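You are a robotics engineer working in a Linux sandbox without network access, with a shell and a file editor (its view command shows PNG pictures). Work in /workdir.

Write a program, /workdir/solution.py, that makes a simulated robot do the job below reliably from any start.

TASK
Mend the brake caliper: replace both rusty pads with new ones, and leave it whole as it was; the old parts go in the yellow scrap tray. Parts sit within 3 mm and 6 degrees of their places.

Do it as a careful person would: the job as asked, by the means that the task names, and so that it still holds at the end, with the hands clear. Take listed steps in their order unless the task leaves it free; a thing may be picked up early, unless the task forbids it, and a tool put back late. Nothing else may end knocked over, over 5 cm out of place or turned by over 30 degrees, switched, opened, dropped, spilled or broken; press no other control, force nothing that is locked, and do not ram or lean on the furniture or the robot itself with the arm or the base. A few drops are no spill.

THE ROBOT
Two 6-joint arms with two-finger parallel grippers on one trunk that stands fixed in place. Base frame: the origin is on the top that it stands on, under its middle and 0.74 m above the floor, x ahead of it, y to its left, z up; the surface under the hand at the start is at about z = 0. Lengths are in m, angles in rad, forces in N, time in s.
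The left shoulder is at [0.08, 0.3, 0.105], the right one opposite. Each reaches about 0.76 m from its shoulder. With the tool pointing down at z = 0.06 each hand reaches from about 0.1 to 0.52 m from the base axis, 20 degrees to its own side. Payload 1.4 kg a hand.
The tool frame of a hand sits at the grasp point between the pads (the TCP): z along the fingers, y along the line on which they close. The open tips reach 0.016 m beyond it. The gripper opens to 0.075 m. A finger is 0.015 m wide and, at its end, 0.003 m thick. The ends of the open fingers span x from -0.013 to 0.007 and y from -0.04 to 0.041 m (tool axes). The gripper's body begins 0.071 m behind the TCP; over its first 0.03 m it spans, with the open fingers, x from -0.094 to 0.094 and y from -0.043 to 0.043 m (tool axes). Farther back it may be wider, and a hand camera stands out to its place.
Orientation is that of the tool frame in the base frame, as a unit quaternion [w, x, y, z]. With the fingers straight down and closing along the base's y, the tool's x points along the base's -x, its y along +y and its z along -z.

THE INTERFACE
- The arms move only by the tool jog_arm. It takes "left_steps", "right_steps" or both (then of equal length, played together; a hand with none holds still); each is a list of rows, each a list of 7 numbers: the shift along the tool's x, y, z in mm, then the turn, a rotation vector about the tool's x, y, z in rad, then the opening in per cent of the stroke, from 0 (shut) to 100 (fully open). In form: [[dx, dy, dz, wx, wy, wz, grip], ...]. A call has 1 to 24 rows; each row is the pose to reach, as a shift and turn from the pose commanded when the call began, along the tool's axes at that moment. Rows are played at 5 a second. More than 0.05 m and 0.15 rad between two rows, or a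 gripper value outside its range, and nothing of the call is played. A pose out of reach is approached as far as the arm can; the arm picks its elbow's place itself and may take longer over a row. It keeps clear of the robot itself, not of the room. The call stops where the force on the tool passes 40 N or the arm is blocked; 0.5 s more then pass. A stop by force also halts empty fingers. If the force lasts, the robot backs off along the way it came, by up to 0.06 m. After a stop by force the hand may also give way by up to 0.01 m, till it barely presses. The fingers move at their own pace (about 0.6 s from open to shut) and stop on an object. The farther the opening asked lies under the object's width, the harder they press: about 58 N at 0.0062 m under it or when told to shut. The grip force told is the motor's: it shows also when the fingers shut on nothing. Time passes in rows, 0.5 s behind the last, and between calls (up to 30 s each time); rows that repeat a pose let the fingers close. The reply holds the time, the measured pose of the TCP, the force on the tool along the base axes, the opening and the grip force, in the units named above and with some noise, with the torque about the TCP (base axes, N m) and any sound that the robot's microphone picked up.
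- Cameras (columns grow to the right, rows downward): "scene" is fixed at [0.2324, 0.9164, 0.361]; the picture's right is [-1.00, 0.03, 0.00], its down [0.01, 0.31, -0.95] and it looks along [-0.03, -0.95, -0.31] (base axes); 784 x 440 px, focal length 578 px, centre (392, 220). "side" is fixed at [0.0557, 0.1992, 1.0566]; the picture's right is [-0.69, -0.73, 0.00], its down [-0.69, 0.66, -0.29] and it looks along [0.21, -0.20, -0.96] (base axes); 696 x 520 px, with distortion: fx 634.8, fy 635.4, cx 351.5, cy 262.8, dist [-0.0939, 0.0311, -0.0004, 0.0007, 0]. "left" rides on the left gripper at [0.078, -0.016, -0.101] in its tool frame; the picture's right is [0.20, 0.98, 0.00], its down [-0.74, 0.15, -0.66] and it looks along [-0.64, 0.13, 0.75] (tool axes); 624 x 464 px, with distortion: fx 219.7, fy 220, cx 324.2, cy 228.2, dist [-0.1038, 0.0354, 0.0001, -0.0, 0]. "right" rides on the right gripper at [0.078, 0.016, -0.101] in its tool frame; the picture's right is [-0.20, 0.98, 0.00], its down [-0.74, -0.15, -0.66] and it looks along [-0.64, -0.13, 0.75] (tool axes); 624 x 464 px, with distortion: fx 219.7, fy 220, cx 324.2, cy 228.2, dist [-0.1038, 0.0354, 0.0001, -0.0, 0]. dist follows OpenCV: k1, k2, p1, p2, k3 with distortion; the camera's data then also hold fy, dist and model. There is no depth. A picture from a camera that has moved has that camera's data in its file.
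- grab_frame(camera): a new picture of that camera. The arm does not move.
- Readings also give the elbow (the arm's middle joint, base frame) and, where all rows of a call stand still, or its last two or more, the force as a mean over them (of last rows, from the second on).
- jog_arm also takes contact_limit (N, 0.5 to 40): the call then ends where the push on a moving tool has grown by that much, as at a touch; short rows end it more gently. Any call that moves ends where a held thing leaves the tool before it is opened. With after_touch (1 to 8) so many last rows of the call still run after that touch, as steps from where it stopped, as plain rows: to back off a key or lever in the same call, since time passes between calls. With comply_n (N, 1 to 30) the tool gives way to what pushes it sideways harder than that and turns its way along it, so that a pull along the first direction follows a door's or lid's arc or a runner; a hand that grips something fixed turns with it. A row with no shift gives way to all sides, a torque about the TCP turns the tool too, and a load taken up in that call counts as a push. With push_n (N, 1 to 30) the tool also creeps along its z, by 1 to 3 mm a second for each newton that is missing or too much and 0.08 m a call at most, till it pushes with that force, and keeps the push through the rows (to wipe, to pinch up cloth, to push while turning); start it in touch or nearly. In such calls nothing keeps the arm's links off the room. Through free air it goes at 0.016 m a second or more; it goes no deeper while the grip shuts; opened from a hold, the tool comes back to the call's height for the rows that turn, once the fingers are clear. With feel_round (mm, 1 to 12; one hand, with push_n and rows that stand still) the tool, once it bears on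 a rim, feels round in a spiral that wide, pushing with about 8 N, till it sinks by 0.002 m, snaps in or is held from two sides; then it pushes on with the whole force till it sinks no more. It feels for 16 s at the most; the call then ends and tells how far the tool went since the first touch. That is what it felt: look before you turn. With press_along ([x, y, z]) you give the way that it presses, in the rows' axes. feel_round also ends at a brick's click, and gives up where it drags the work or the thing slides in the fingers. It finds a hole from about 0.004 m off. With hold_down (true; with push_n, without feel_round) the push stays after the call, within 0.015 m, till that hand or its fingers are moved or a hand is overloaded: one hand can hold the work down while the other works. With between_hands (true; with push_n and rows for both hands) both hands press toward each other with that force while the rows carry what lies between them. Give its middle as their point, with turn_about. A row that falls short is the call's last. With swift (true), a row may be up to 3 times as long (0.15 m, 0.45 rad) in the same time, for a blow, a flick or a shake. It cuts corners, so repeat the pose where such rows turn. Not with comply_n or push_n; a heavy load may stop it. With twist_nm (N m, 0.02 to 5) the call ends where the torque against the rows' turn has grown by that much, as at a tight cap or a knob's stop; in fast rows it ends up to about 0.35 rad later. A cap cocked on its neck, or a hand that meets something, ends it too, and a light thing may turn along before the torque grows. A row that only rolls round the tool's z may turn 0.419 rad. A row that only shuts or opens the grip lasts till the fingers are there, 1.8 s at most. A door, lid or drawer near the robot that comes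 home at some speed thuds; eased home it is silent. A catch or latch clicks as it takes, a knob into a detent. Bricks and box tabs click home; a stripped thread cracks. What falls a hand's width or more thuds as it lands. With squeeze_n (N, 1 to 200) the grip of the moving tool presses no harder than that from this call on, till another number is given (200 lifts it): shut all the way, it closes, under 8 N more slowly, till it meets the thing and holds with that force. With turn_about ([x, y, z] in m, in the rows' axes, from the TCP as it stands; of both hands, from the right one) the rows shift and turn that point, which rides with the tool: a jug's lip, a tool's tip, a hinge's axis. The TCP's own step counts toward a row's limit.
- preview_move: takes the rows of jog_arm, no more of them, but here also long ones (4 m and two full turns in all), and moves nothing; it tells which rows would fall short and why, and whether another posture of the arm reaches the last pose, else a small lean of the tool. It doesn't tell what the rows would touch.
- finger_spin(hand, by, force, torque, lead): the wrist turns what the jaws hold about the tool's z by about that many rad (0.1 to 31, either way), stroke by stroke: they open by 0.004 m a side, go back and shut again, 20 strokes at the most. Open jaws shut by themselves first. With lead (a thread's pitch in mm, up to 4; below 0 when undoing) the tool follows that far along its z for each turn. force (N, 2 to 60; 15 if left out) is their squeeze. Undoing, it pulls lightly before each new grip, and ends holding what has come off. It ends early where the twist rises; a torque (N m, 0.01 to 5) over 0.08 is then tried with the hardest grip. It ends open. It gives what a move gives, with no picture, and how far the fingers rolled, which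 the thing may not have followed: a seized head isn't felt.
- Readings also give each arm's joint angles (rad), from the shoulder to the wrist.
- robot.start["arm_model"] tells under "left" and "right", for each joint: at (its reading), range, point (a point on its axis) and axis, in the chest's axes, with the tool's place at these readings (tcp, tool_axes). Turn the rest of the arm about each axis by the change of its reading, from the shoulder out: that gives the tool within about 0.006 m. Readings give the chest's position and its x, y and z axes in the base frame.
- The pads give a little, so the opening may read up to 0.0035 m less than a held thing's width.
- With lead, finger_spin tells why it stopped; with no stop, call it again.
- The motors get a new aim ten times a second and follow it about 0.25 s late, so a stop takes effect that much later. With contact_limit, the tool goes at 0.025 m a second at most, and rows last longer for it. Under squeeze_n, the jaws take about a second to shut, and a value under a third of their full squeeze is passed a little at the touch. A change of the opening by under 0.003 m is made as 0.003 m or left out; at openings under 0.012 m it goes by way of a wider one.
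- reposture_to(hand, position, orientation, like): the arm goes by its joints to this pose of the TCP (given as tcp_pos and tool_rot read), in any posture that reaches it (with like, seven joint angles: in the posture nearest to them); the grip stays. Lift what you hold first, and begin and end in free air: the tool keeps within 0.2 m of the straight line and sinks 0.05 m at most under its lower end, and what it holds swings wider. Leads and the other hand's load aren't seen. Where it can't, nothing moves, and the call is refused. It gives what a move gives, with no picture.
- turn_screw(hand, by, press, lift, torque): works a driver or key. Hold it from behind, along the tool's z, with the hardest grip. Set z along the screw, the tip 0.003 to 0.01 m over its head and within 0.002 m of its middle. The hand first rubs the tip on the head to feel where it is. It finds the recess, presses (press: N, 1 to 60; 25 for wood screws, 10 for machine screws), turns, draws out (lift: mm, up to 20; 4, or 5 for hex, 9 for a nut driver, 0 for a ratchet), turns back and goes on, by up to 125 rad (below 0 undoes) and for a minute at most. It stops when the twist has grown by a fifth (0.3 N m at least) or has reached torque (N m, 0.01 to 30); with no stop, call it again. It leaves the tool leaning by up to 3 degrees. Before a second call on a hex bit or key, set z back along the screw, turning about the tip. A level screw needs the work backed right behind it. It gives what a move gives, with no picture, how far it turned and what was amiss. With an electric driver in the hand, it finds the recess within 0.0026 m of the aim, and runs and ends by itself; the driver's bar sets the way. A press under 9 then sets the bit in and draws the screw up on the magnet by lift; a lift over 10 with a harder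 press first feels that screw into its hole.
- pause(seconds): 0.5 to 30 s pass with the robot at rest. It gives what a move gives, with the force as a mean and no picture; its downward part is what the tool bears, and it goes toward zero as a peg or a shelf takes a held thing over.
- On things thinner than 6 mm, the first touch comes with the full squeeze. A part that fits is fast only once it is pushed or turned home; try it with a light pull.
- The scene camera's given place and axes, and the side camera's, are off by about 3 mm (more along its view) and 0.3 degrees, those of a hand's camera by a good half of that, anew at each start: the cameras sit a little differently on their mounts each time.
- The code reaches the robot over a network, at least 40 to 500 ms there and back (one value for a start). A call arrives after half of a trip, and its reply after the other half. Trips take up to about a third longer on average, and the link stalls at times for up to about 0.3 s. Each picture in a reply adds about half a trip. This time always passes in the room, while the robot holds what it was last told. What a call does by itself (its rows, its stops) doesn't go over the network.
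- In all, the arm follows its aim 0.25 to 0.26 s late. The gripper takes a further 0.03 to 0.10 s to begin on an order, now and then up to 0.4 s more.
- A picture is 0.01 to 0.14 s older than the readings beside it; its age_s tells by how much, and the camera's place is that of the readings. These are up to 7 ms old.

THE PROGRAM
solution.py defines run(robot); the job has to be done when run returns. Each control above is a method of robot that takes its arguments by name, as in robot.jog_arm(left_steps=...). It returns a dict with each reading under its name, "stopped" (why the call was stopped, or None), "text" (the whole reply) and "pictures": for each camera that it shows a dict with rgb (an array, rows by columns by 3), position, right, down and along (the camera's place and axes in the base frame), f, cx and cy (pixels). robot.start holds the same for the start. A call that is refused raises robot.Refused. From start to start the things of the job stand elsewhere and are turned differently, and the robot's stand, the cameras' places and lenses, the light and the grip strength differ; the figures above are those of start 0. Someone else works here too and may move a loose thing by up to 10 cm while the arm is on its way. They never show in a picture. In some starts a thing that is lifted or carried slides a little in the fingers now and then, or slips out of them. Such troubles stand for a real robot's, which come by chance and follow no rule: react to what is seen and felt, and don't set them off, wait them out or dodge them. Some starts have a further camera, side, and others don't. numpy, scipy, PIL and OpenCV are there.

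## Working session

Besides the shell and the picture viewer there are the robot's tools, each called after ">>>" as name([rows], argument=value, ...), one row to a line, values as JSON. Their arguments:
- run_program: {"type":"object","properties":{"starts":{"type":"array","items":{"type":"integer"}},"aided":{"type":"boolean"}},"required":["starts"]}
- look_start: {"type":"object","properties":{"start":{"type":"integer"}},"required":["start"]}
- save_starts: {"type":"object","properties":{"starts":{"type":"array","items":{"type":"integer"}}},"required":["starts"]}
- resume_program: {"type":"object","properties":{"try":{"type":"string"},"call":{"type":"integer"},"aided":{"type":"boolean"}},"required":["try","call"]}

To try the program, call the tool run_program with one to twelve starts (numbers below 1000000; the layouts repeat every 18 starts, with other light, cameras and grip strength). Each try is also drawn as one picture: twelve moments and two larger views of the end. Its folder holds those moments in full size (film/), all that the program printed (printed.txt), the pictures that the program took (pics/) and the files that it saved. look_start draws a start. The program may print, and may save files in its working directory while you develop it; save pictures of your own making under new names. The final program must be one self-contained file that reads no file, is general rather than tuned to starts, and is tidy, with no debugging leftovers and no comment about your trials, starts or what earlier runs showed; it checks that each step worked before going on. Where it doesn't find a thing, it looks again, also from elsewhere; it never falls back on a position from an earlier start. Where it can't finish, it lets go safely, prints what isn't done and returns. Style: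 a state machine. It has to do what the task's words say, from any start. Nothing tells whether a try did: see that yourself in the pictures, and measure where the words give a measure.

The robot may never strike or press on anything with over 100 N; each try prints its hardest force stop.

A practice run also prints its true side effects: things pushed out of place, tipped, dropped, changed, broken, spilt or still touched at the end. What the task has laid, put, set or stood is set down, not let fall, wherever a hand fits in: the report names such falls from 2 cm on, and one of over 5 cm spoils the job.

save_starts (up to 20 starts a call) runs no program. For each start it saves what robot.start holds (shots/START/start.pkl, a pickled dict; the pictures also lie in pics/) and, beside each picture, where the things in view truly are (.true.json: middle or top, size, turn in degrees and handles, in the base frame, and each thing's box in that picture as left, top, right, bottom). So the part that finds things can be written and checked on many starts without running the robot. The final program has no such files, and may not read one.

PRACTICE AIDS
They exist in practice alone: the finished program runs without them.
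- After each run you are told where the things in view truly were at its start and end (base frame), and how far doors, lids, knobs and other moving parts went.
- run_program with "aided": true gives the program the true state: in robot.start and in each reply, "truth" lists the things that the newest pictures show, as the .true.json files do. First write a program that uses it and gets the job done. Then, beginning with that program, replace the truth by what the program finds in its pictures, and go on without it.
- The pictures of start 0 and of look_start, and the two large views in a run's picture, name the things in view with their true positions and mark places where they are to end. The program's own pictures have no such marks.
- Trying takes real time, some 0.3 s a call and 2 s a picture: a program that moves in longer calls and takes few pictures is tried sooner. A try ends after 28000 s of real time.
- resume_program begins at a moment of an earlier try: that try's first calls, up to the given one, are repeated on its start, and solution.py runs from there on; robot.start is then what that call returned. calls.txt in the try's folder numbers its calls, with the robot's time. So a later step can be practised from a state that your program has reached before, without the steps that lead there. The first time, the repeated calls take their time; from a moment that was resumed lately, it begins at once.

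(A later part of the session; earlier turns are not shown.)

```bash
cd /workdir; for d in $(ls -d runs/* | tail -3); do echo $d; grep -v '^  \|== choose' $d/out.txt | cut -c1-170; grep BAD $d/out.txt; done
```

```text
runs/012_start1
== survey 0.0
calibrate left 0.84 [-0.21 -0.19  0.03]
calibrate right 0.91 [2.31 1.28 0.84]
discover caliper [(0.72, array([357., 108.]), 0), (0.66, array([357., 108.]), -10), (0.6, array([353., 112.]), 10)]
discover tray [(0.92, array([326., 354.]), 0), (0.87, array([320., 354.]), 10), (0.87, array([326., 348.]), 170)]
discover holder [(0.78, array([ 228., -126.]), 0), (0.72, array([ 228., -126.]), -10), (0.72, array([ 228., -131.]), 10)]
== take_pin 19.8
grasp pin 13.5 [0.1 0.4 -0.7 0.0 0.0 -0.3]
== park_pin 27.5
drawn 71.22 [(70, 0, 86, 0.0, 1)]
drawn 70.91 [(69, 0, 86, 0.0, 1)]
released 70.75 [(69, 0, 84, 0.0, 4)]
== take_pin 54.8
grasp pin 13.5 [-0.2 -0.6 -0.5 -0.1 0.1 0.1]
== park_pin 63.8
drawn 69.47 [(69, 0, 86, 0.0, 0)]
released 70.16 [(69, 0, 84, 0.0, 4)]
== take_spring 93.1
grasp spring 49.5 [-0.5 -1.4 -0.3 -0.2 0.2 -0.1]
== set_spring_aside 107.3
spot 25 [365. -65.] 75.0
bare 0.93 0.97
== take_old_pad 122.3
grasp old pad 4.7 [-0.1 -1.1 -0.3 0.0 -0.1 -0.1]
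== lay_in_tray 135.6
tray 31.44
TROUBLE the old pad is not in the fingers as it was
cpu 10.55 clock 143.6
  #23 n35 old pad q0.36 n73 l0.44 [-0.4 -0.0 -0.2 0.1 0.1 -0.2] BAD
runs/012_start4
== survey 0.0
calibrate left 0.81 [ 0.99 -1.44  0.52]
calibrate right 0.9 [-2.65 -1.02 -0.05]
discover caliper [(0.65, array([260.,  98.]), 0), (0.61, array([260.,  98.]), -10), (0.61, array([260.,  98.]), 10)]
discover tray [(0.93, array([214., 368.]), 0), (0.92, array([208., 362.]), 10), (0.9, array([214., 368.]), 170)]
discover holder [(0.77, array([326., -77.]), 0), (0.76, array([328., -74.]), 0), (0.73, array([326., -82.]), -10)]
== take_pin 18.5
grasp pin 13.4 [0.4 -1.2 0.2 0.1 0.0 0.1]
== park_pin 27.8
drawn 73.57 [(73, 0, 86, -1.0, 0)]
drawn 70.49 [(69, 0, 86, 0.0, 1)]
released 70.26 [(69, 0, 84, 0.0, 4)]
== take_pin 53.8
grasp pin 13.6 [-0.0 0.0 -0.7 -0.2 0.3 0.2]
== park_pin 60.2
drawn 69.83 [(70, 0, 87, 0.0, 0)]
released 70.59 [(70, 0, 84, 1.0, 4)]
== take_spring 82.2
grasp spring 49.4 [0.5 0.2 -0.1 0.1 -0.1 -0.0]
== set_spring_aside 94.3
spot 24 [185. -80.] 105.0
bare 0.95 1.0
== take_old_pad 110.7
grasp old pad 4.8 [0.6 -0.6 -0.4 0.1 0.1 -0.0]
== lay_in_tray 124.5
tray 3.03
laid [([-44, 201, 12], -13.0, 90), ([14, 0, 63], 90.0, 0)]
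== take_old_pad 139.1
grasp old pad 4.8 [0.5 -0.1 -0.0 0.2 0.1 0.0]
== lay_in_tray 149.6
tray 9.66
laid [([-44, 201, 12], -13.0, 90), ([-37, 287, 12], -160.0, 90)]
== take_new_pad 164.9
grasp new pad 4.9 [0.1 -0.6 0.0 -0.3 0.1 0.1]
TROUBLE the right hand was stopped: stopped in row 3 (right hand): the held thing left the tool; the commanded pose is now the measured one
cpu 13.59 clock 180.3
  #23 n36 tray q0.23 n120 l0.97 [-0.6 -0.8 -0.5 -0.2 0.4 -0.0] BAD
  #24 n39 old pad q0.23 n71 l0.67 [-1.1 2.2 -0.1 -0.0 0.1 1.6] BAD
  #30 n51 old pad q0.25 n111 l0.49 [-0.1 -0.6 -0.2 -0.1 -0.5 4.1] BAD
runs/012_start8
== survey 0.0
calibrate left 0.88 [ 4.16 -2.61 -1.34]
calibrate right 0.92 [-0.76 -0.4  -2.25]
discover caliper [(0.67, array([256., 102.]), 0), (0.61, array([256., 102.]), -10), (0.6, array([256., 102.]), 10)]
discover tray [(0.98, array([224., 358.]), 0), (0.96, array([218., 364.]), 170), (0.95, array([224., 358.]), 10)]
discover holder [(0.77, array([163., -87.]), -20), (0.73, array([163., -87.]), -10), (0.69, array([163., -82.]), -30)]
== take_pin 18.9
grasp pin 13.4 [-0.4 -0.3 -0.0 -0.0 -0.1 0.1]
== park_pin 28.5
drawn 72.24 [(72, 1, 86, -1.0, 1)]
drawn 68.5 [(66, 0, 86, -1.0, 1)]
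released 68.03 [(66, 0, 85, -1.0, 3)]
== take_pin 55.2
grasp pin 13.4 [-0.6 -0.7 -0.5 -0.2 -0.1 0.0]
== park_pin 61.9
drawn 69.63 [(70, 1, 86, -1.0, 1)]
released 70.16 [(70, 1, 84, -1.0, 4)]
== take_spring 85.4
grasp spring 49.3 [0.3 -0.5 -0.8 0.0 -0.0 -0.1]
== set_spring_aside 97.8
spot 24 [305. -80.] 60.0
bare 0.95 1.0
== take_old_pad 110.2
grasp old pad 4.8 [0.1 -0.7 0.1 -0.0 0.1 0.1]
== lay_in_tray 122.6
tray 2.14
laid [([-45, 199, 12], -15.0, 90), ([14, 0, 63], 90.0, 0)]
== take_old_pad 137.4
grasp old pad 4.8 [0.3 0.2 -0.6 0.1 0.1 0.0]
== lay_in_tray 148.9
tray 11.24
laid [([-45, 200, 12], -15.0, 90), ([-51, 308, 12], -138.0, 90)]
== take_new_pad 164.5
grasp new pad 4.8 [-0.0 0.0 0.3 0.0 0.0 0.1]
== stand_pad 179.1
spot 18 [ 275. -155.] 15.0
bare 0.75 0.93
== take_new_pad 193.8
grasp new pad 4.8 [-0.3 0.3 -0.8 0.1 -0.0 -0.3]
== seat_pad 214.2
fitted [0.2 0.2 -0.0 -0.1 0.3 0.2] [([-14, 1, 63], -90.0, 0), ([-68, -210, 43], -108.0, 0)]
== take_new_pad 237.0
grasp new pad 4.8 [-0.2 0.2 0.2 -0.1 0.1 0.1]
== stand_pad 252.7
TROUBLE there is no room for the new pad
cpu 18.5 clock 252.7
  #23 n36 tray q0.44 n134 l0.97 [-0.5 -1.4 -0.4 -0.0 0.1 0.0] BAD
  #24 n39 old pad q0.22 n68 l0.64 [-2.1 0.4 -1.3 0.5 0.6 0.4] BAD
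  #30 n51 old pad q0.22 n65 l0.65 [-0.2 2.6 1.2 1.5 0.1 -3.2] BAD
```

```bash
cd /workdir && wc -l src/* && cat src/a_geometry.py src/b_shapes.py src/c_vision.py
```

```text
   92 src/a_geometry.py
  160 src/b_shapes.py
  175 src/c_vision.py
  226 src/d_arm.py
  157 src/e_world.py
  371 src/f_job.py
   36 src/z_debug.py
 1217 total
"""Replace both rusty pads of the brake caliper with the new ones.

The left hand draws the pins back until they hang in the near lugs, sets the spring
aside and lays the old pads in the tray. The right hand stands each new pad on the
table so that the left one can take it the right way round and lower it into the
caliper. Then the spring goes back and the pins are pressed home.

Every thing is found by fitting its shape to the pictures of the hand cameras; the same
fits tell how far each arm truly is from its readings. Lengths are in millimetres.
"""
import itertools
from collections import namedtuple

import cv2
import numpy as np
from scipy.spatial import ConvexHull
from scipy.spatial.transform import Rotation

# ----------------------------------------------------------------------------- poses


def rotation(vector):
    return cv2.Rodrigues(np.asarray(vector, float))[0]


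def turn_of(matrix):
    return Rotation.from_matrix(matrix[:3, :3]).as_rotvec()


def nearest_rotation(columns):
    u, _, vt = np.linalg.svd(np.array(columns, float).T)
    return u @ vt


def pose(axes=np.eye(3), place=(0, 0, 0)):
    result = np.eye(4)
    result[:3, :3], result[:3, 3] = axes, place
    return result


def at(x=0., y=0., z=0., yaw=0., pitch=0., roll=0.):
    """The pose with this place and these angles in degrees."""
    return pose(Rotation.from_euler('ZYX', [yaw, pitch, roll], degrees=True).as_matrix(), (x, y, z))


def inverse(frame):
    return pose(frame[:3, :3].T, -frame[:3, :3].T @ frame[:3, 3])


def apply(frame, points):
    return np.asarray(points, float) @ frame[:3, :3].T + frame[:3, 3]


def offset(frame, origin):
    """Shift and rotation vector that lead from origin to frame."""
    return np.r_[frame[:3, 3] - origin[:3, 3], turn_of(frame @ inverse(origin))]


def nudged(frame, change):
    """The frame shifted, and turned about its own origin, by an offset."""
    return pose(rotation(change[3:]) @ frame[:3, :3], frame[:3, 3] + change[:3])


def levers(frame, point):
    """How a shift along and a turn about a frame's axes move a point that rides with it."""
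    axes = np.kron(np.eye(2), frame[:3, :3])
    axes[:3] += np.cross(axes[3:].T, point - frame[:3, 3]).T
    return axes


def in_radians(values):
    """Three lengths and three angles, the angles given in degrees."""
    return np.r_[values[:3], np.radians(values[3:])]


def distance(frame, other):
    return np.linalg.norm(frame[:3, 3] - other[:3, 3])


def angle(frame, other):
    return np.degrees(np.linalg.norm(offset(frame, other)[3:]))


def yaw_of(frame):
    return np.degrees(np.arctan2(frame[1, 0], frame[0, 0]))


def tool_at(point, heading, tilt, touch=(0, 0, 0)):
    """Tool pose with its point `touch` at `point`: fingers down, then tilted towards `heading`."""
    return at(*point, yaw=heading, pitch=180 - tilt) @ at(*-np.array(touch, float))


# ---------------------------------------------------------------------------- shapes

RED, BLUE, YELLOW, RUST, STEEL, DARK, TABLE, LINING, HAND = range(9)
# Redness, yellowness and log brightness of each material, and their spreads.
COLOUR = np.array([[.55, .05, -.5], [-.25, -.24, -.5], [.06, .45, -.3], [.24, .28, -.8], [0, .01, -.25],
                   [0, .02, -1.3], [.10, .12, -.45], [.05, .09, -.9], [0, .02, -1.3]], np.float32)
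SPREAD = np.array([[.17, .08, .6], [.10, .09, .6], [.07, .13, .6], [.06, .08, .6], [.035, .04, .4],
                   [.04, .05, .6], [.045, .05, .35], [.04, .05, .6], [.04, .05, .6]], np.float32)
SIGNS = (-1, 1)
AXES = {'x': [0, 1, 2], 'y': [1, 0, 2], 'z': [1, 2, 0]}


def block(x, y, z, chamfer=0.):
    """Corners of a box that spans these three ranges."""
    ranges = np.sort(np.array([x, y, z], float))
    return np.array([ranges[range(3), ends] + chamfer * (1 - 2 * np.array(ends)) * (np.arange(3) != keep)
                     for ends in itertools.product((0, 1), repeat=3) for keep in range(3 if chamfer else 1)])


def prism(axis, span, outline):
    return np.array([[h, u, v] for h in span for u, v in outline], float)[:, AXES[axis]]


def lathe(axis, centre, profile, sides, phase=0.):
    turns = phase + np.arange(sides) * 2 * np.pi / sides
    return np.vstack([prism(axis, [h], centre + r * np.c_[np.cos(turns), np.sin(turns)]) for h, r in profile])


def placed(parts, frame):
    return [(apply(frame, corners), material) for corners, material in parts]


def caliper_parts():
    """Origin on the table under the middle; the pins run along x and are drawn towards -x."""
    parts = [(block((-75, 75), (-100, 100), (0, 8), 1.5), BLUE),
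             (lathe('z', (31.9, -54), [(76, 4.6), (94.1, 4.6)], 10), DARK),
             (prism('x', (-5, 5), [(s * y, z) for s in SIGNS for y, z in ((35, 8), (35, 60), (12, 66))]), STEEL)]
    for s in SIGNS:
        parts += [(block((s * 22.2, s * 42), (-66, 66), (8, 76), 4), RED),
                  (block((-23, 23), (s * 35, s * 68), (30, 78), 4), RED),
                  (lathe('x', (0, 48), [(s * 39, 25), (s * 51.5, 25), (s * 56, 20.5)], 24), RED),
                  (lathe('x', (s * 53.1, 57.2), [(-40, 6.8), (-48.7, 6.8)], 6), DARK)]
        for t in SIGNS:
            lug = [(t * 24 + u * y, z) for u in SIGNS for y, z in ((8, 70), (8, 91.8), (7.3, 93.6), (5.5, 94.3))]
            parts += [(prism('x', (s * 22.3, s * 42), lug), RED),
                      (lathe('z', (s * 65.2, t * 90.3), [(8, 6.9), (10.3, 6.9)], 12), STEEL),
                      (lathe('z', (s * 65.2, t * 90.3), [(8, 5.8), (14.1, 5.8)], 6), STEEL)]
    return parts


def pad_parts(paint, lining):
    """Origin at the foot of the back plate, the lining towards +x."""
    plate = [(s * y, z) for s in SIGNS for y, z in ((32, 0), (34, 2), (34, 62))]
    parts = [(prism('x', (0, 5), plate), paint)]
    for s in SIGNS:
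        ear = [(s * y, z) for y, z in ((8, 61), (8, 62), (10, 66), (29.7, 66), (34, 61.8), (34, 61))]
        parts += [(prism('x', (0, 5), ear), paint), (block((3, 15), (s * 1.9, s * 30), (0, 42)), lining)]
    return parts


def pin_parts():
    """Origin at the end of the head, the shaft along +x."""
    return [(lathe('x', (0, 0), [(0, 6.2), (1, 7.2), (15.5, 7.2), (16.5, 6.2)], 6, np.pi / 6), YELLOW),
            (lathe('x', (0, 0), [(16.5, 6.1), (17.7, 6.1)], 12), STEEL),
            (lathe('x', (0, 0), [(16.5, 2.1), (99, 2.1), (103, 1)], 12), STEEL)]


def spring_parts():
    """Origin under the middle, level with the feet of the wings; the bar runs along x."""
    wing = [(0, 12.5), (8.1, 12.5), (18, 1.5), (32.1, 1.5), (36.1, 5.2)]
    return [(block((-24.9, 24.9), (-7, 7), (12, 13)), STEEL)] + [
        (prism('x', (-9.9, 9.9), [(s * y, z - below) for y, z in stretch for below in (0, 1)]), STEEL)
        for s in SIGNS for stretch in zip(wing, wing[1:])]


def holder_parts():
    parts = [(block((-70, 70), (-45, 45), (0, 10), 1.5), DARK)]
    for slot, s in itertools.product((-35, 35), SIGNS):
        parts += [(block((slot + s * 8.1, slot + s * 13), (-39.3, 39.3), (3, 25)), DARK),
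                  (block((slot - 9, slot + 9), (s * 35.7, s * 39.3), (3, 25)), DARK)]
    return parts


def tray_parts():
    parts = [(block((-77, 77), (-97, 97), (0, 4)), YELLOW)]
    for s in SIGNS:
        parts += [(block((s * 77, s * 80), (-97, 97), (0, 28)), YELLOW),
                  (block((-77, 77), (s * 97, s * 100), (0, 28)), YELLOW)]
    return parts


def finger_parts(side, material):
    """One finger of the shut gripper, in the tool frame."""
    sections = [[(x, side * y, z) for x, outer in ((5.2, thick), (web, thin)) for y in (inner, outer)]
                for z, web, inner, thick, thin in ((16, -5.9, .4, 3.7, 3.7), (-3.8, -21.9, .3, 6, 3.6),
                                                   (-50, -65, 3.6, 23.4, 8), (-71, -94, 3.6, 23.4, 8))]
    return [(np.array(near + far), m) for near, far, m in zip(sections, sections[1:], (material, material, HAND))]


class Body:
    """A rigid shape of convex parts, with points along its edges for fitting it to pictures."""

    def __init__(self, parts, pitch=2.):
        self.parts = parts
        self.corners = np.vstack([corners for corners, _ in parts])
        self.materials = np.array([material for _, material in parts])
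        self.middle = (self.corners.min(0) + self.corners.max(0)) / 2
        self.radius = np.linalg.norm(self.corners - self.middle, axis=1).max()
        planes, first, samples = [], [], []
        for corners, _ in parts:
            hull = ConvexHull(corners)
            normals = hull.equations[:, :3]
            first.append(len(planes))
            planes += list(np.unique(hull.equations.round(4), axis=0))
            for face, (triangle, neighbours) in enumerate(zip(hull.simplices, hull.neighbors)):
                for opposite, other in enumerate(neighbours):
                    if other > face and normals[face] @ normals[other] < .9995:
                        a, b = corners[np.delete(triangle, opposite)]
                        length = np.linalg.norm(b - a)
                        count = int(length / pitch + .5)
                        samples += [(a + (b - a) * (k + .5) / count, (b - a) / length, normals[face], normals[other])
                                    for k in range(count)]
        self.planes, self.first = np.array(planes, np.float32), np.array(first)
        self.points, self.directions, self.normals_a, self.normals_b = np.array(samples).transpose(1, 0, 2)

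    def cast(self, frame, rays):
        """Depth, material and face number where the camera's rays meet the body standing at frame."""
        depth, material, face = np.full(len(rays), np.inf), np.full(len(rays), -1), np.full(len(rays), -1)
        centre = apply(frame, self.middle)
        near = np.flatnonzero(centre @ centre - (rays @ centre) ** 2 / (rays ** 2).sum(1) < self.radius ** 2)
        if len(near):
            eye = inverse(frame)[:3, 3].astype(np.float32)
            slope = self.planes[:, :3] @ (rays[near] @ frame[:3, :3]).T.astype(np.float32)
            slope[slope == 0] = 1e-9
            crossing = -(self.planes[:, :3] @ eye + self.planes[:, 3])[:, None] / slope
            inward = np.where(slope < 0, crossing, -np.inf)
            enter = np.maximum.reduceat(inward, self.first)
            leave = np.minimum.reduceat(np.where(slope > 0, crossing, np.inf), self.first)
            enter[(enter > leave) | (enter <= 0)] = np.inf
            nearest = enter.min(0)
            hit = np.isfinite(nearest)
            depth[near] = nearest
            material[near] = np.where(hit, self.materials[enter.argmin(0)], -1)
            face[near] = np.where(hit, (inward == nearest).argmax(0), -1)
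        return depth, material, face


CALIPER, HOLDER, TRAY = Body(caliper_parts(), 3), Body(holder_parts(), 3), Body(tray_parts(), 4)
OLD_PAD, NEW_PAD = Body(pad_parts(RUST, DARK)), Body(pad_parts(BLUE, LINING))
PIN, SPRING = Body(pin_parts(), 1.5), Body(spring_parts(), 1.5)
FINGERS = {side: Body(finger_parts(side, HAND), 20) for side in SIGNS}
PALM = Body([(block((-94, 30), (-60, 60), (-130, -74)), HAND)], 20)

# Where the parts belong, in the frame of the caliper or the holder.
PAD_SEATS = {-1: at(-21.5, 0, 30), 1: at(21.5, 0, 30, yaw=180)}
PIN_SEATS = {side: at(-59.7, side * 24, 87.5) for side in SIGNS}
SPRING_SEAT = at(z=81)
HOLDER_SEATS = [at(-42.5, 0, 10), at(27.5, 0, 10)]


# ---------------------------------------------------------------------------- vision
# Poses are in the camera's frame here; a scene is a list of (body, pose).

Fit = namedtuple('Fit', 'pose quality count information')
OWN_FACES = 10000


class View:
    """A picture with its lens and the colour features of its pixels."""

    def __init__(self, picture):
        self.image = picture['rgb'].astype(np.float32) / 255
        self.size = np.array(self.image.shape[1::-1])
        self.lens = np.array([[picture['f'], 0, picture['cx'] - .5],
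                              [0, picture.get('fy', picture['f']), picture['cy'] - .5], [0, 0, 1]])
        self.distortion = np.array(picture.get('dist', np.zeros(5)), float)
        soft = cv2.GaussianBlur(self.image, (0, 0), .6) + .03
        r, g, b = cv2.split(soft)
        self.features = np.dstack([(r - g) / (r + g), (g - b) / (g + b), np.log(soft.max(2))])
        like = np.dstack([np.exp(-.5 * (((self.features - colour) / spread) ** 2).sum(2)) / spread.prod() ** .5
                          for colour, spread in zip(COLOUR, SPREAD)])
        self.classes = like / (like.max(2, keepdims=True) + .05)

    def project(self, points):
        x = points[..., :2] / np.maximum(points[..., 2:], 1)
        r2 = np.minimum((x ** 2).sum(-1, keepdims=True), 6)
        k1, k2, p1, p2, k3 = self.distortion
        x = (x * (1 + r2 * (k1 + r2 * (k2 + r2 * k3)))
             + 2 * x[..., :1] * x[..., 1:] * [p1, p2] + (r2 + 2 * x ** 2) * [p2, p1])
        return x * self.lens.diagonal()[:2] + self.lens[:2, 2]

    def rays(self, pixels):
        x = cv2.undistortPointsIter(np.asarray(pixels, float).reshape(-1, 1, 2), self.lens, self.distortion,
                                    None, None, (cv2.TERM_CRITERIA_COUNT, 20, 0)).reshape(-1, 2)
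        return np.c_[x, np.ones(len(x))]

    def shows(self, pixels, margin=3):
        return ((pixels > margin) & (pixels < self.size - 1 - margin)).all(-1)

    def likeness(self, points, materials):
        """How well the picture shows these materials at the points (any leading axes), from 0 to 1."""
        pixels = self.project(points)
        column, row = np.moveaxis(np.clip(pixels + .5, 0, self.size - 1).astype(int), -1, 0)
        weights = np.bincount(materials)[materials] ** -.5
        return np.where(self.shows(pixels, 0), self.classes[row, column, materials], .3) @ weights / weights.sum()


def cast(scene, rays):
    """Depth, material and face number of what each ray meets first."""
    depth, material, face = np.full(len(rays), np.inf), np.full(len(rays), TABLE), np.full(len(rays), -1)
    for number, (body, frame) in enumerate(scene):
        d, m, f = body.cast(frame, rays)
        nearer = d < depth
        depth[nearer], material[nearer], face[nearer] = d[nearer], m[nearer], f[nearer] + OWN_FACES * number
    return depth, material, face


def visible_edges(view, body, frame, others):
    """The body's edge points in sight, their pixels and normals, and the materials on either side."""
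    scene = [(body, frame)] + others
    points, sight = apply(frame, body.points), body.points - inverse(frame)[:3, 3]
    front_a, front_b = (body.normals_a * sight).sum(1) < 0, (body.normals_b * sight).sum(1) < 0
    sharp = (body.normals_a * body.normals_b).sum(1) < .88
    pixels = view.project(points)
    keep = np.flatnonzero(((front_a != front_b) | (front_a & sharp)) & view.shows(pixels) & (points[:, 2] > 20))
    keep = keep[cast(scene, points[keep] / points[keep, 2:])[0] > points[keep, 2] - .4]
    if len(keep) < 10:
        return None
    pixels = pixels[keep]
    tangents = view.project(points[keep] + .1 * body.directions[keep] @ frame[:3, :3].T) - pixels
    normals = tangents[:, ::-1] * [1, -1] / (np.linalg.norm(tangents, axis=1, keepdims=True) + 1e-12)
    _, material, face = cast(scene, view.rays(np.vstack([pixels - 1.5 * normals, pixels + 1.5 * normals])))
    material, face = material.reshape(2, -1).T, face.reshape(2, -1).T
    real = (face[:, 0] != face[:, 1]) & (material != HAND).all(1)
    return (body.points[keep][real], pixels[real], normals[real], material[real]) if real.sum() >= 10 else None


def find_steps(view, pixels, normals, materials, reach):
    """Per edge point: the way along its normal to the step in colour, its strength, and if two materials meet."""
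    ways = np.arange(-reach - 1, reach + 1.01, .5)
    lines = pixels[:, None] + ways[:, None] * normals[:, None]
    grids = [(lines + side * normals[:, None, ::-1] * [1, -1]).astype(np.float32) for side in (-1, 0, 1)]
    features, colours = (sum(cv2.remap(image, grid, None, cv2.INTER_LINEAR, borderMode=cv2.BORDER_REPLICATE)
                             for grid in grids) / 3 for image in (view.features, view.image))
    ways = ways[2:-2]
    size = np.linalg.norm(colours[:, 3:-1] - colours[:, 1:-3], axis=2)
    scale = np.array([1, 1, .25])
    wanted = (COLOUR[materials[:, 1]] - COLOUR[materials[:, 0]]) * scale
    contrast = np.linalg.norm(wanted, axis=1, keepdims=True)
    agreement = np.einsum('nkc,nc->nk', (features[:, 4:] - features[:, :-4]) * scale, wanted / (contrast + 1e-9))
    distinct = contrast > .15
    score = np.where(distinct, np.sqrt(np.maximum(agreement, 0) * size), size / 2)
    rows = np.arange(len(pixels))
    best = (score * np.exp(-.5 * (ways / (.9 * reach)) ** 2)).argmax(1)
    for climb in (True, True, False):
        best = np.clip(best, 1, len(ways) - 2)
        before, peak, after = around = np.stack([size[rows, best + k] for k in (-1, 0, 1)])
        if climb:
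            best += around.argmax(0) - 1
    way = ways[best] + .25 * np.clip((after - before) / np.maximum(2 * peak - before - after, 1e-6), -1, 1)
    strength = np.clip((score[rows, best] - .015) / .06, 0, 1) * (peak >= np.maximum(before, after))
    return way, strength, distinct[:, 0]


def centred_offset(body, frame, origin):
    """The offset between two poses of a body, taken at its middle."""
    return offset(frame @ at(*body.middle), origin @ at(*body.middle))


def fit(view, body, frame, others, expected, covariance, reaches=(8, 5, 3, 2, 2)):
    """Move a body from frame until its edges lie on the picture's, held near `expected` by the covariance."""
    prior = np.linalg.inv(covariance)
    for reach in reaches:
        edges = visible_edges(view, body, frame, others)
        if edges is None:
            return Fit(frame, 0., 0, np.zeros((6, 6)))
        local, pixels, normals, materials = edges
        way, strength, distinct = find_steps(view, pixels, normals, materials, reach)
        strength = strength * np.where(distinct, 1, .5 if reach <= 3 else 0)
        goals = pixels + way[:, None] * normals
        for step in range(4):
            points, centre = apply(frame, local), apply(frame, body.middle)
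            pixels = view.project(points)
            misses = ((goals - pixels) * normals).sum(1)
            slopes = np.stack([((view.project(points + .01 * axis) - pixels) * normals).sum(1) / .01
                               for axis in np.eye(3)], 1)
            slopes = np.hstack([slopes, np.cross(points - centre, slopes)])
            tolerance = max(.5, .4 * reach / (1 + step))
            weighted = slopes.T * strength / (1 + (misses / tolerance) ** 2) ** 2 / (4 * tolerance) ** 2
            information = weighted @ slopes
            change = np.linalg.solve(information + prior,
                                     weighted @ misses - prior @ centred_offset(body, frame, expected))
            frame = nudged(frame @ at(*body.middle), change) @ at(*-body.middle)
    matched = (np.abs(misses) < 1) & (strength > .2)
    return Fit(frame, matched[distinct].sum() / max(distinct.sum(), 10), matched.sum(), information)


def template(view, body, frame, others, rim=True, samples=500):
    """Points and materials of the body's surface in sight, and of a rim of its background."""
    corners = view.project(apply(frame, body.corners))
    border = .12 * np.ptp(corners, axis=0)
    low, high = np.maximum(corners.min(0) - border, 0), np.minimum(corners.max(0) + border, view.size - 1)
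    if (high - low).min() < 4:
        return None
    pitch = max(1., np.sqrt((high - low).prod() / samples))
    columns, rows = np.meshgrid(np.arange(low[0], high[0], pitch), np.arange(low[1], high[1], pitch))
    rays = view.rays(np.c_[columns.ravel(), rows.ravel()])
    depth, material, face = cast([(body, frame)] + others, rays)
    own = (face >= 0) & (face < OWN_FACES)
    if own.sum() < 15:
        return None
    grown = cv2.dilate(own.reshape(rows.shape).astype(np.uint8), np.ones((5, 5))).ravel() > 0
    around = grown & (face < 0) & rim
    depth[around] = np.median(depth[own])
    keep = own | around
    return rays[keep] * depth[keep, None], material[keep]


def search(view, body, guesses, shifts, others, rim=True):
    """Each guess with the shift that matches the picture's colours best, as (likeness, pose), best first."""
    found = []
    for guess in guesses:
        pattern = template(view, body, guess, others, rim)
        if pattern is not None:
            scores = view.likeness(pattern[0] + shifts[:, None], pattern[1])
            found.append((scores.max(), at(*shifts[scores.argmax()]) @ guess))
    return sorted(found, key=lambda entry: -entry[0])


def grid(span, pitch):
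    """Level shifts within a square."""
    steps = np.arange(-(span // pitch), span // pitch + 1) * pitch
    return np.array([[x, y, 0.] for x in steps for y in steps])
```

```bash
cd /workdir && cat src/d_arm.py
```

```text
# ------------------------------------------------------------------------------ arms

STROKE = 75.
JOINT_STIFFNESS = np.array([130, 130, 130, 12.5, 12.5, 12.5]) * 1000  # N mm per rad


class Trouble(Exception):
    """A step did not work."""


class Belief:
    """Kalman filter over all that is estimated. Each subject has six numbers and a method to correct them."""

    def __init__(self):
        self.slots, self.covariance = {}, np.zeros((0, 0))

    def loosen(self, subject, keep, spreads):
        """Keep this share of what is known about a subject, and add fresh doubt."""
        if subject not in self.slots:
            self.slots[subject] = slice(len(self.covariance), len(self.covariance) + 6)
            self.covariance = np.pad(self.covariance, (0, 6))
        slot = self.slots[subject]
        self.covariance[slot] *= np.reshape(keep, (-1, 1))
        self.covariance[:, slot] *= keep
        self.covariance[slot, slot] += np.diag(spreads ** 2)

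    def predict(self, dependence):
        """Covariance of a pose that depends on these subjects, and the gain that traces a change back to them."""
        slopes = np.zeros((6, len(self.covariance)))
        for subject, matrix in dependence.items():
            slopes[:, self.slots[subject]] = matrix
        covariance = slopes @ self.covariance @ slopes.T
        return covariance, np.linalg.solve(covariance, slopes @ self.covariance).T

    def correct(self, change):
        for subject, slot in self.slots.items():
            subject.correct(change[slot])

    def sharpen(self, covariance, gain, information):
        self.covariance -= gain @ (covariance - np.linalg.inv(np.linalg.inv(covariance) + information)) @ gain.T
        self.covariance = (self.covariance + self.covariance.T) / 2


class JointOffsets:
    """By how much the joints truly stand off their readings."""

    def __init__(self, belief, degrees):
        self.angles, self.spreads = np.zeros(6), np.radians(degrees)
        belief.loosen(self, 0, self.spreads)

    def correct(self, change):
        self.angles += change


class Arm:
    """One arm. Its goals and its `pose` are true poses: the joint offsets are allowed for."""

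    def __init__(self, robot, side, belief):
        self.robot, self.side, self.belief = robot, side, belief
        model, chest = robot.start['arm_model'][side], np.array(robot.start['chest position'])
        self.used = np.flatnonzero(np.linalg.norm(model['axis'], axis=1) > .5)
        self.rest, self.limits = np.array(model['at'])[self.used], np.array(model['range'])[self.used]
        self.pivots = (np.array(model['point'])[self.used] + chest) * 1000
        self.axes = np.array([model['axis'][k] / np.linalg.norm(model['axis'][k]) for k in self.used])
        self.rest_tool = pose(nearest_rotation(model['tool_axes']), (np.array(model['tcp']) + chest) * 1000)
        sign = 1 if side == 'left' else -1
        self.mount = pose(nearest_rotation([[.2025 * sign, .9793, 0], [-.7388, .1525 * sign, -.6564],
                                            [-.6428, .1332 * sign, .7544]]), (77.7, -16 * sign, -101.4))
        self.lasting, self.play = JointOffsets(belief, [1.5, 1.5, 1.5, 2, 2, 3.5]), JointOffsets(belief, [.3] * 6)
        self.read(robot.start)
        self.command, self.opening, self.trim = self.reading, self.width, np.zeros(6)
        self.joints_at_look = self.joints

    def read(self, reply):
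        w, x, y, z = reply[self.side + '_tool_rot']
        self.reading = pose(Rotation.from_quat([x, y, z, w]).as_matrix(),
                            np.array(reply[self.side + '_tcp_pos']) * 1000)
        self.joints = np.array(reply[self.side + '_joint angles'])[self.used]
        self.width = reply[self.side + '_grip_width'] * 1000
        self.heard = str(reply.get('heard') or '')
        self.reply = reply  #D

    @property
    def offsets(self):
        return self.lasting.angles + self.play.angles

    @property
    def pose(self):
        return self.chain(self.joints + self.offsets)[0] @ inverse(self.chain(self.joints)[0]) @ self.reading

    @property
    def camera(self):
        return self.pose @ self.mount

    def chain(self, joints):
        """The tool's pose, and each joint's pivot and axis."""
        frame, pivots, axes = np.eye(4), [], []
        for pivot, axis, change in zip(self.pivots, self.axes, joints - self.rest):
            pivots.append(apply(frame, pivot))
            axes.append(frame[:3, :3] @ axis)
            turned = rotation(axis * change)
            frame = frame @ pose(turned, pivot - turned @ pivot)
        return frame @ self.rest_tool, np.array(pivots), np.array(axes)

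    def jacobian(self, joints, point):
        _, pivots, axes = self.chain(joints)
        return np.vstack([np.cross(axes, point - pivots).T, axes.T])

    def solve(self, goal):
        """True joint angles for a tool pose, in the posture of the start; None if it is out of reach."""
        joints = self.rest.copy()
        outward = apply(goal, (-44, 0, -130)) - self.pivots[0]
        joints[0] = np.arctan2(outward[1], outward[0]) * self.axes[0, 2]
        tool, _, axes = self.chain(joints)
        joints[5] += offset(goal, tool)[3:] @ axes[5]
        scale = np.array([.001] * 3 + [.3] * 3)
        for _ in range(40):
            tool = self.chain(joints)[0]
            miss = offset(goal, tool) * scale
            if np.abs(miss).max() < 1e-5:
                return (joints + np.pi) % (2 * np.pi) - np.pi
            slopes = self.jacobian(joints, tool[:3, 3]) * scale[:, None]
            change = np.linalg.solve(slopes.T @ slopes + 1e-6 * np.eye(6), slopes.T @ miss)
            joints += change * min(1, .4 / np.abs(change).max())
        return None

    def margin(self, goal):
        """Degrees left at this pose to the nearest joint limit, or to a nearly straight elbow."""
        joints = self.solve(goal)
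        if joints is None:
            return -90.
        joints -= self.offsets
        return np.degrees(min(*(joints - self.limits[:, 0]), *(self.limits[:, 1] - joints), joints[2] - .8))

    def give(self, direction):
        """Millimetres that the tool gives way for each newton along this direction."""
        arms = direction @ self.jacobian(self.joints, self.reading[:3, 3])[:3]
        return (arms ** 2 / JOINT_STIFFNESS).sum()

    def aim(self, goal, force=(0, 0, 0)):
        """The pose to command so that the tool comes to rest at the goal while it presses with this force."""
        joints = self.solve(goal)
        if joints is None:
            raise Trouble(f'the {self.side} hand cannot reach a place')
        wind_up = np.asarray(force) @ self.jacobian(joints, goal[:3, 3])[:3] / JOINT_STIFFNESS
        joints = joints - self.offsets + wind_up
        return self.chain(np.clip(joints, self.limits[:, 0] + .005, self.limits[:, 1] - .005))[0]

    def send(self, targets, step=30., turn=.12, **options):
        """Command these poses one after the other, along straight lines."""
        path, last = [], self.command
        for target in targets:
            way = offset(target, last)
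            count = int(max(np.linalg.norm(way[:3]) / step, np.linalg.norm(way[3:]) / turn)) + 1
            path += [nudged(last, way * k / count) for k in range(1, count)] + [target]
            last = target
        percent = float(np.clip(self.opening / STROKE * 100, 0, 100))
        for first in range(0, len(path), 24):
            frames = [inverse(self.command) @ frame for frame in path[first:first + 24]]
            rows = [[*frame[:3, 3].tolist(), *turn_of(frame).tolist(), percent] for frame in frames]
            reply = self.robot.jog_arm(**{self.side + '_steps': rows}, **options)
            self.read(reply)
            self.command = path[first + len(rows) - 1]
            if reply['stopped']:
                self.command = self.reading
                raise Trouble(f'the {self.side} hand was stopped: {reply["stopped"]}')

    def glide(self, *goals, force=(0, 0, 0)):
        """Go slowly and straight through goals nearby."""
        self.send([nudged(self.aim(goal, force), self.trim) for goal in goals], 12., .06)

    def settle(self, goal, within=.5, tries=3):
        """In free air, work off what the soft joints fall short of the goal."""
        for _ in range(tries):
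            miss = offset(goal, self.pose)
            if np.abs(miss[:3]).max() < within and np.abs(miss[3:]).max() < .01 * within + .002:
                break
            wanted = offset(self.command, self.aim(goal)) + .7 * miss
            self.trim = np.clip(wanted, [-8] * 3 + [-.04] * 3, [8] * 3 + [.04] * 3)
            self.glide(goal)

    def travel(self, goal, height):
        """Go up to a height, across, and down to the goal."""
        start, end = (at(z=max(0, height - frame[2, 3])) @ frame for frame in (self.pose, goal))
        first, last = self.solve(start), self.solve(end)
        if first is None or last is None:
            raise Trouble(f'the {self.side} hand cannot reach a place')
        count = int(max(distance(start, end) / 28, np.abs(last - first).max() / .1)) + 1
        across = [pose(self.chain(first + (last - first) * k)[0][:3, :3], (start + (end - start) * k)[:3, 3])
                  for k in np.linspace(0, 1, count + 1)]
        self.trim = np.zeros(6)
        self.send([self.aim(frame) for frame in across + [goal]], 32., .14)
        if distance(self.reading, self.command) > 12 or angle(self.reading, self.command) > 4:
            log('RESYNC', self.side, offset(self.reading, self.command))  #D
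            self.command = self.reading
            self.glide(goal)

    def set_opening(self, opening, **options):
        self.opening = opening
        self.send([self.command] * 3, **options)

    def look(self):
        """A new picture. The joints' play is the less certain the farther they have turned since the last one."""
        keep = .9 * np.exp(-np.abs(self.joints - self.joints_at_look) / .15)
        self.play.angles *= keep
        self.belief.loosen(self.play, keep, np.sqrt(1 - keep ** 2) * self.play.spreads)
        self.joints_at_look = self.joints
        return View(self.robot.grab_frame(camera=self.side)['pictures'][self.side])

    def own_parts(self):
        """The hand as its own camera sees it."""
        tool = inverse(self.mount)
        return [(FINGERS[side], tool @ at(y=side * self.width / 2)) for side in SIGNS] + [(PALM, tool)]

    def calibrate(self, view):
        """Find where the camera sits on the hand from the outline of the open fingers."""
        jaws = Body(sum((placed(finger_parts(side, DARK), at(y=side * self.width / 2)) for side in SIGNS), []), 1.5)
        tool = inverse(self.mount)
        covariance = np.diag(in_radians((4, 4, 4, .1, .1, .1)) ** 2)
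        result = fit(view, jaws, tool, [(PALM, tool)], tool, covariance, (8, 6, 4, 3, 2, 2, 2))
        log('calibrate', self.side, result.quality, offset(inverse(result.pose), self.mount)[:3])  #D
        if result.quality > .4:
            self.mount = inverse(result.pose)
        return result.quality > .4
```

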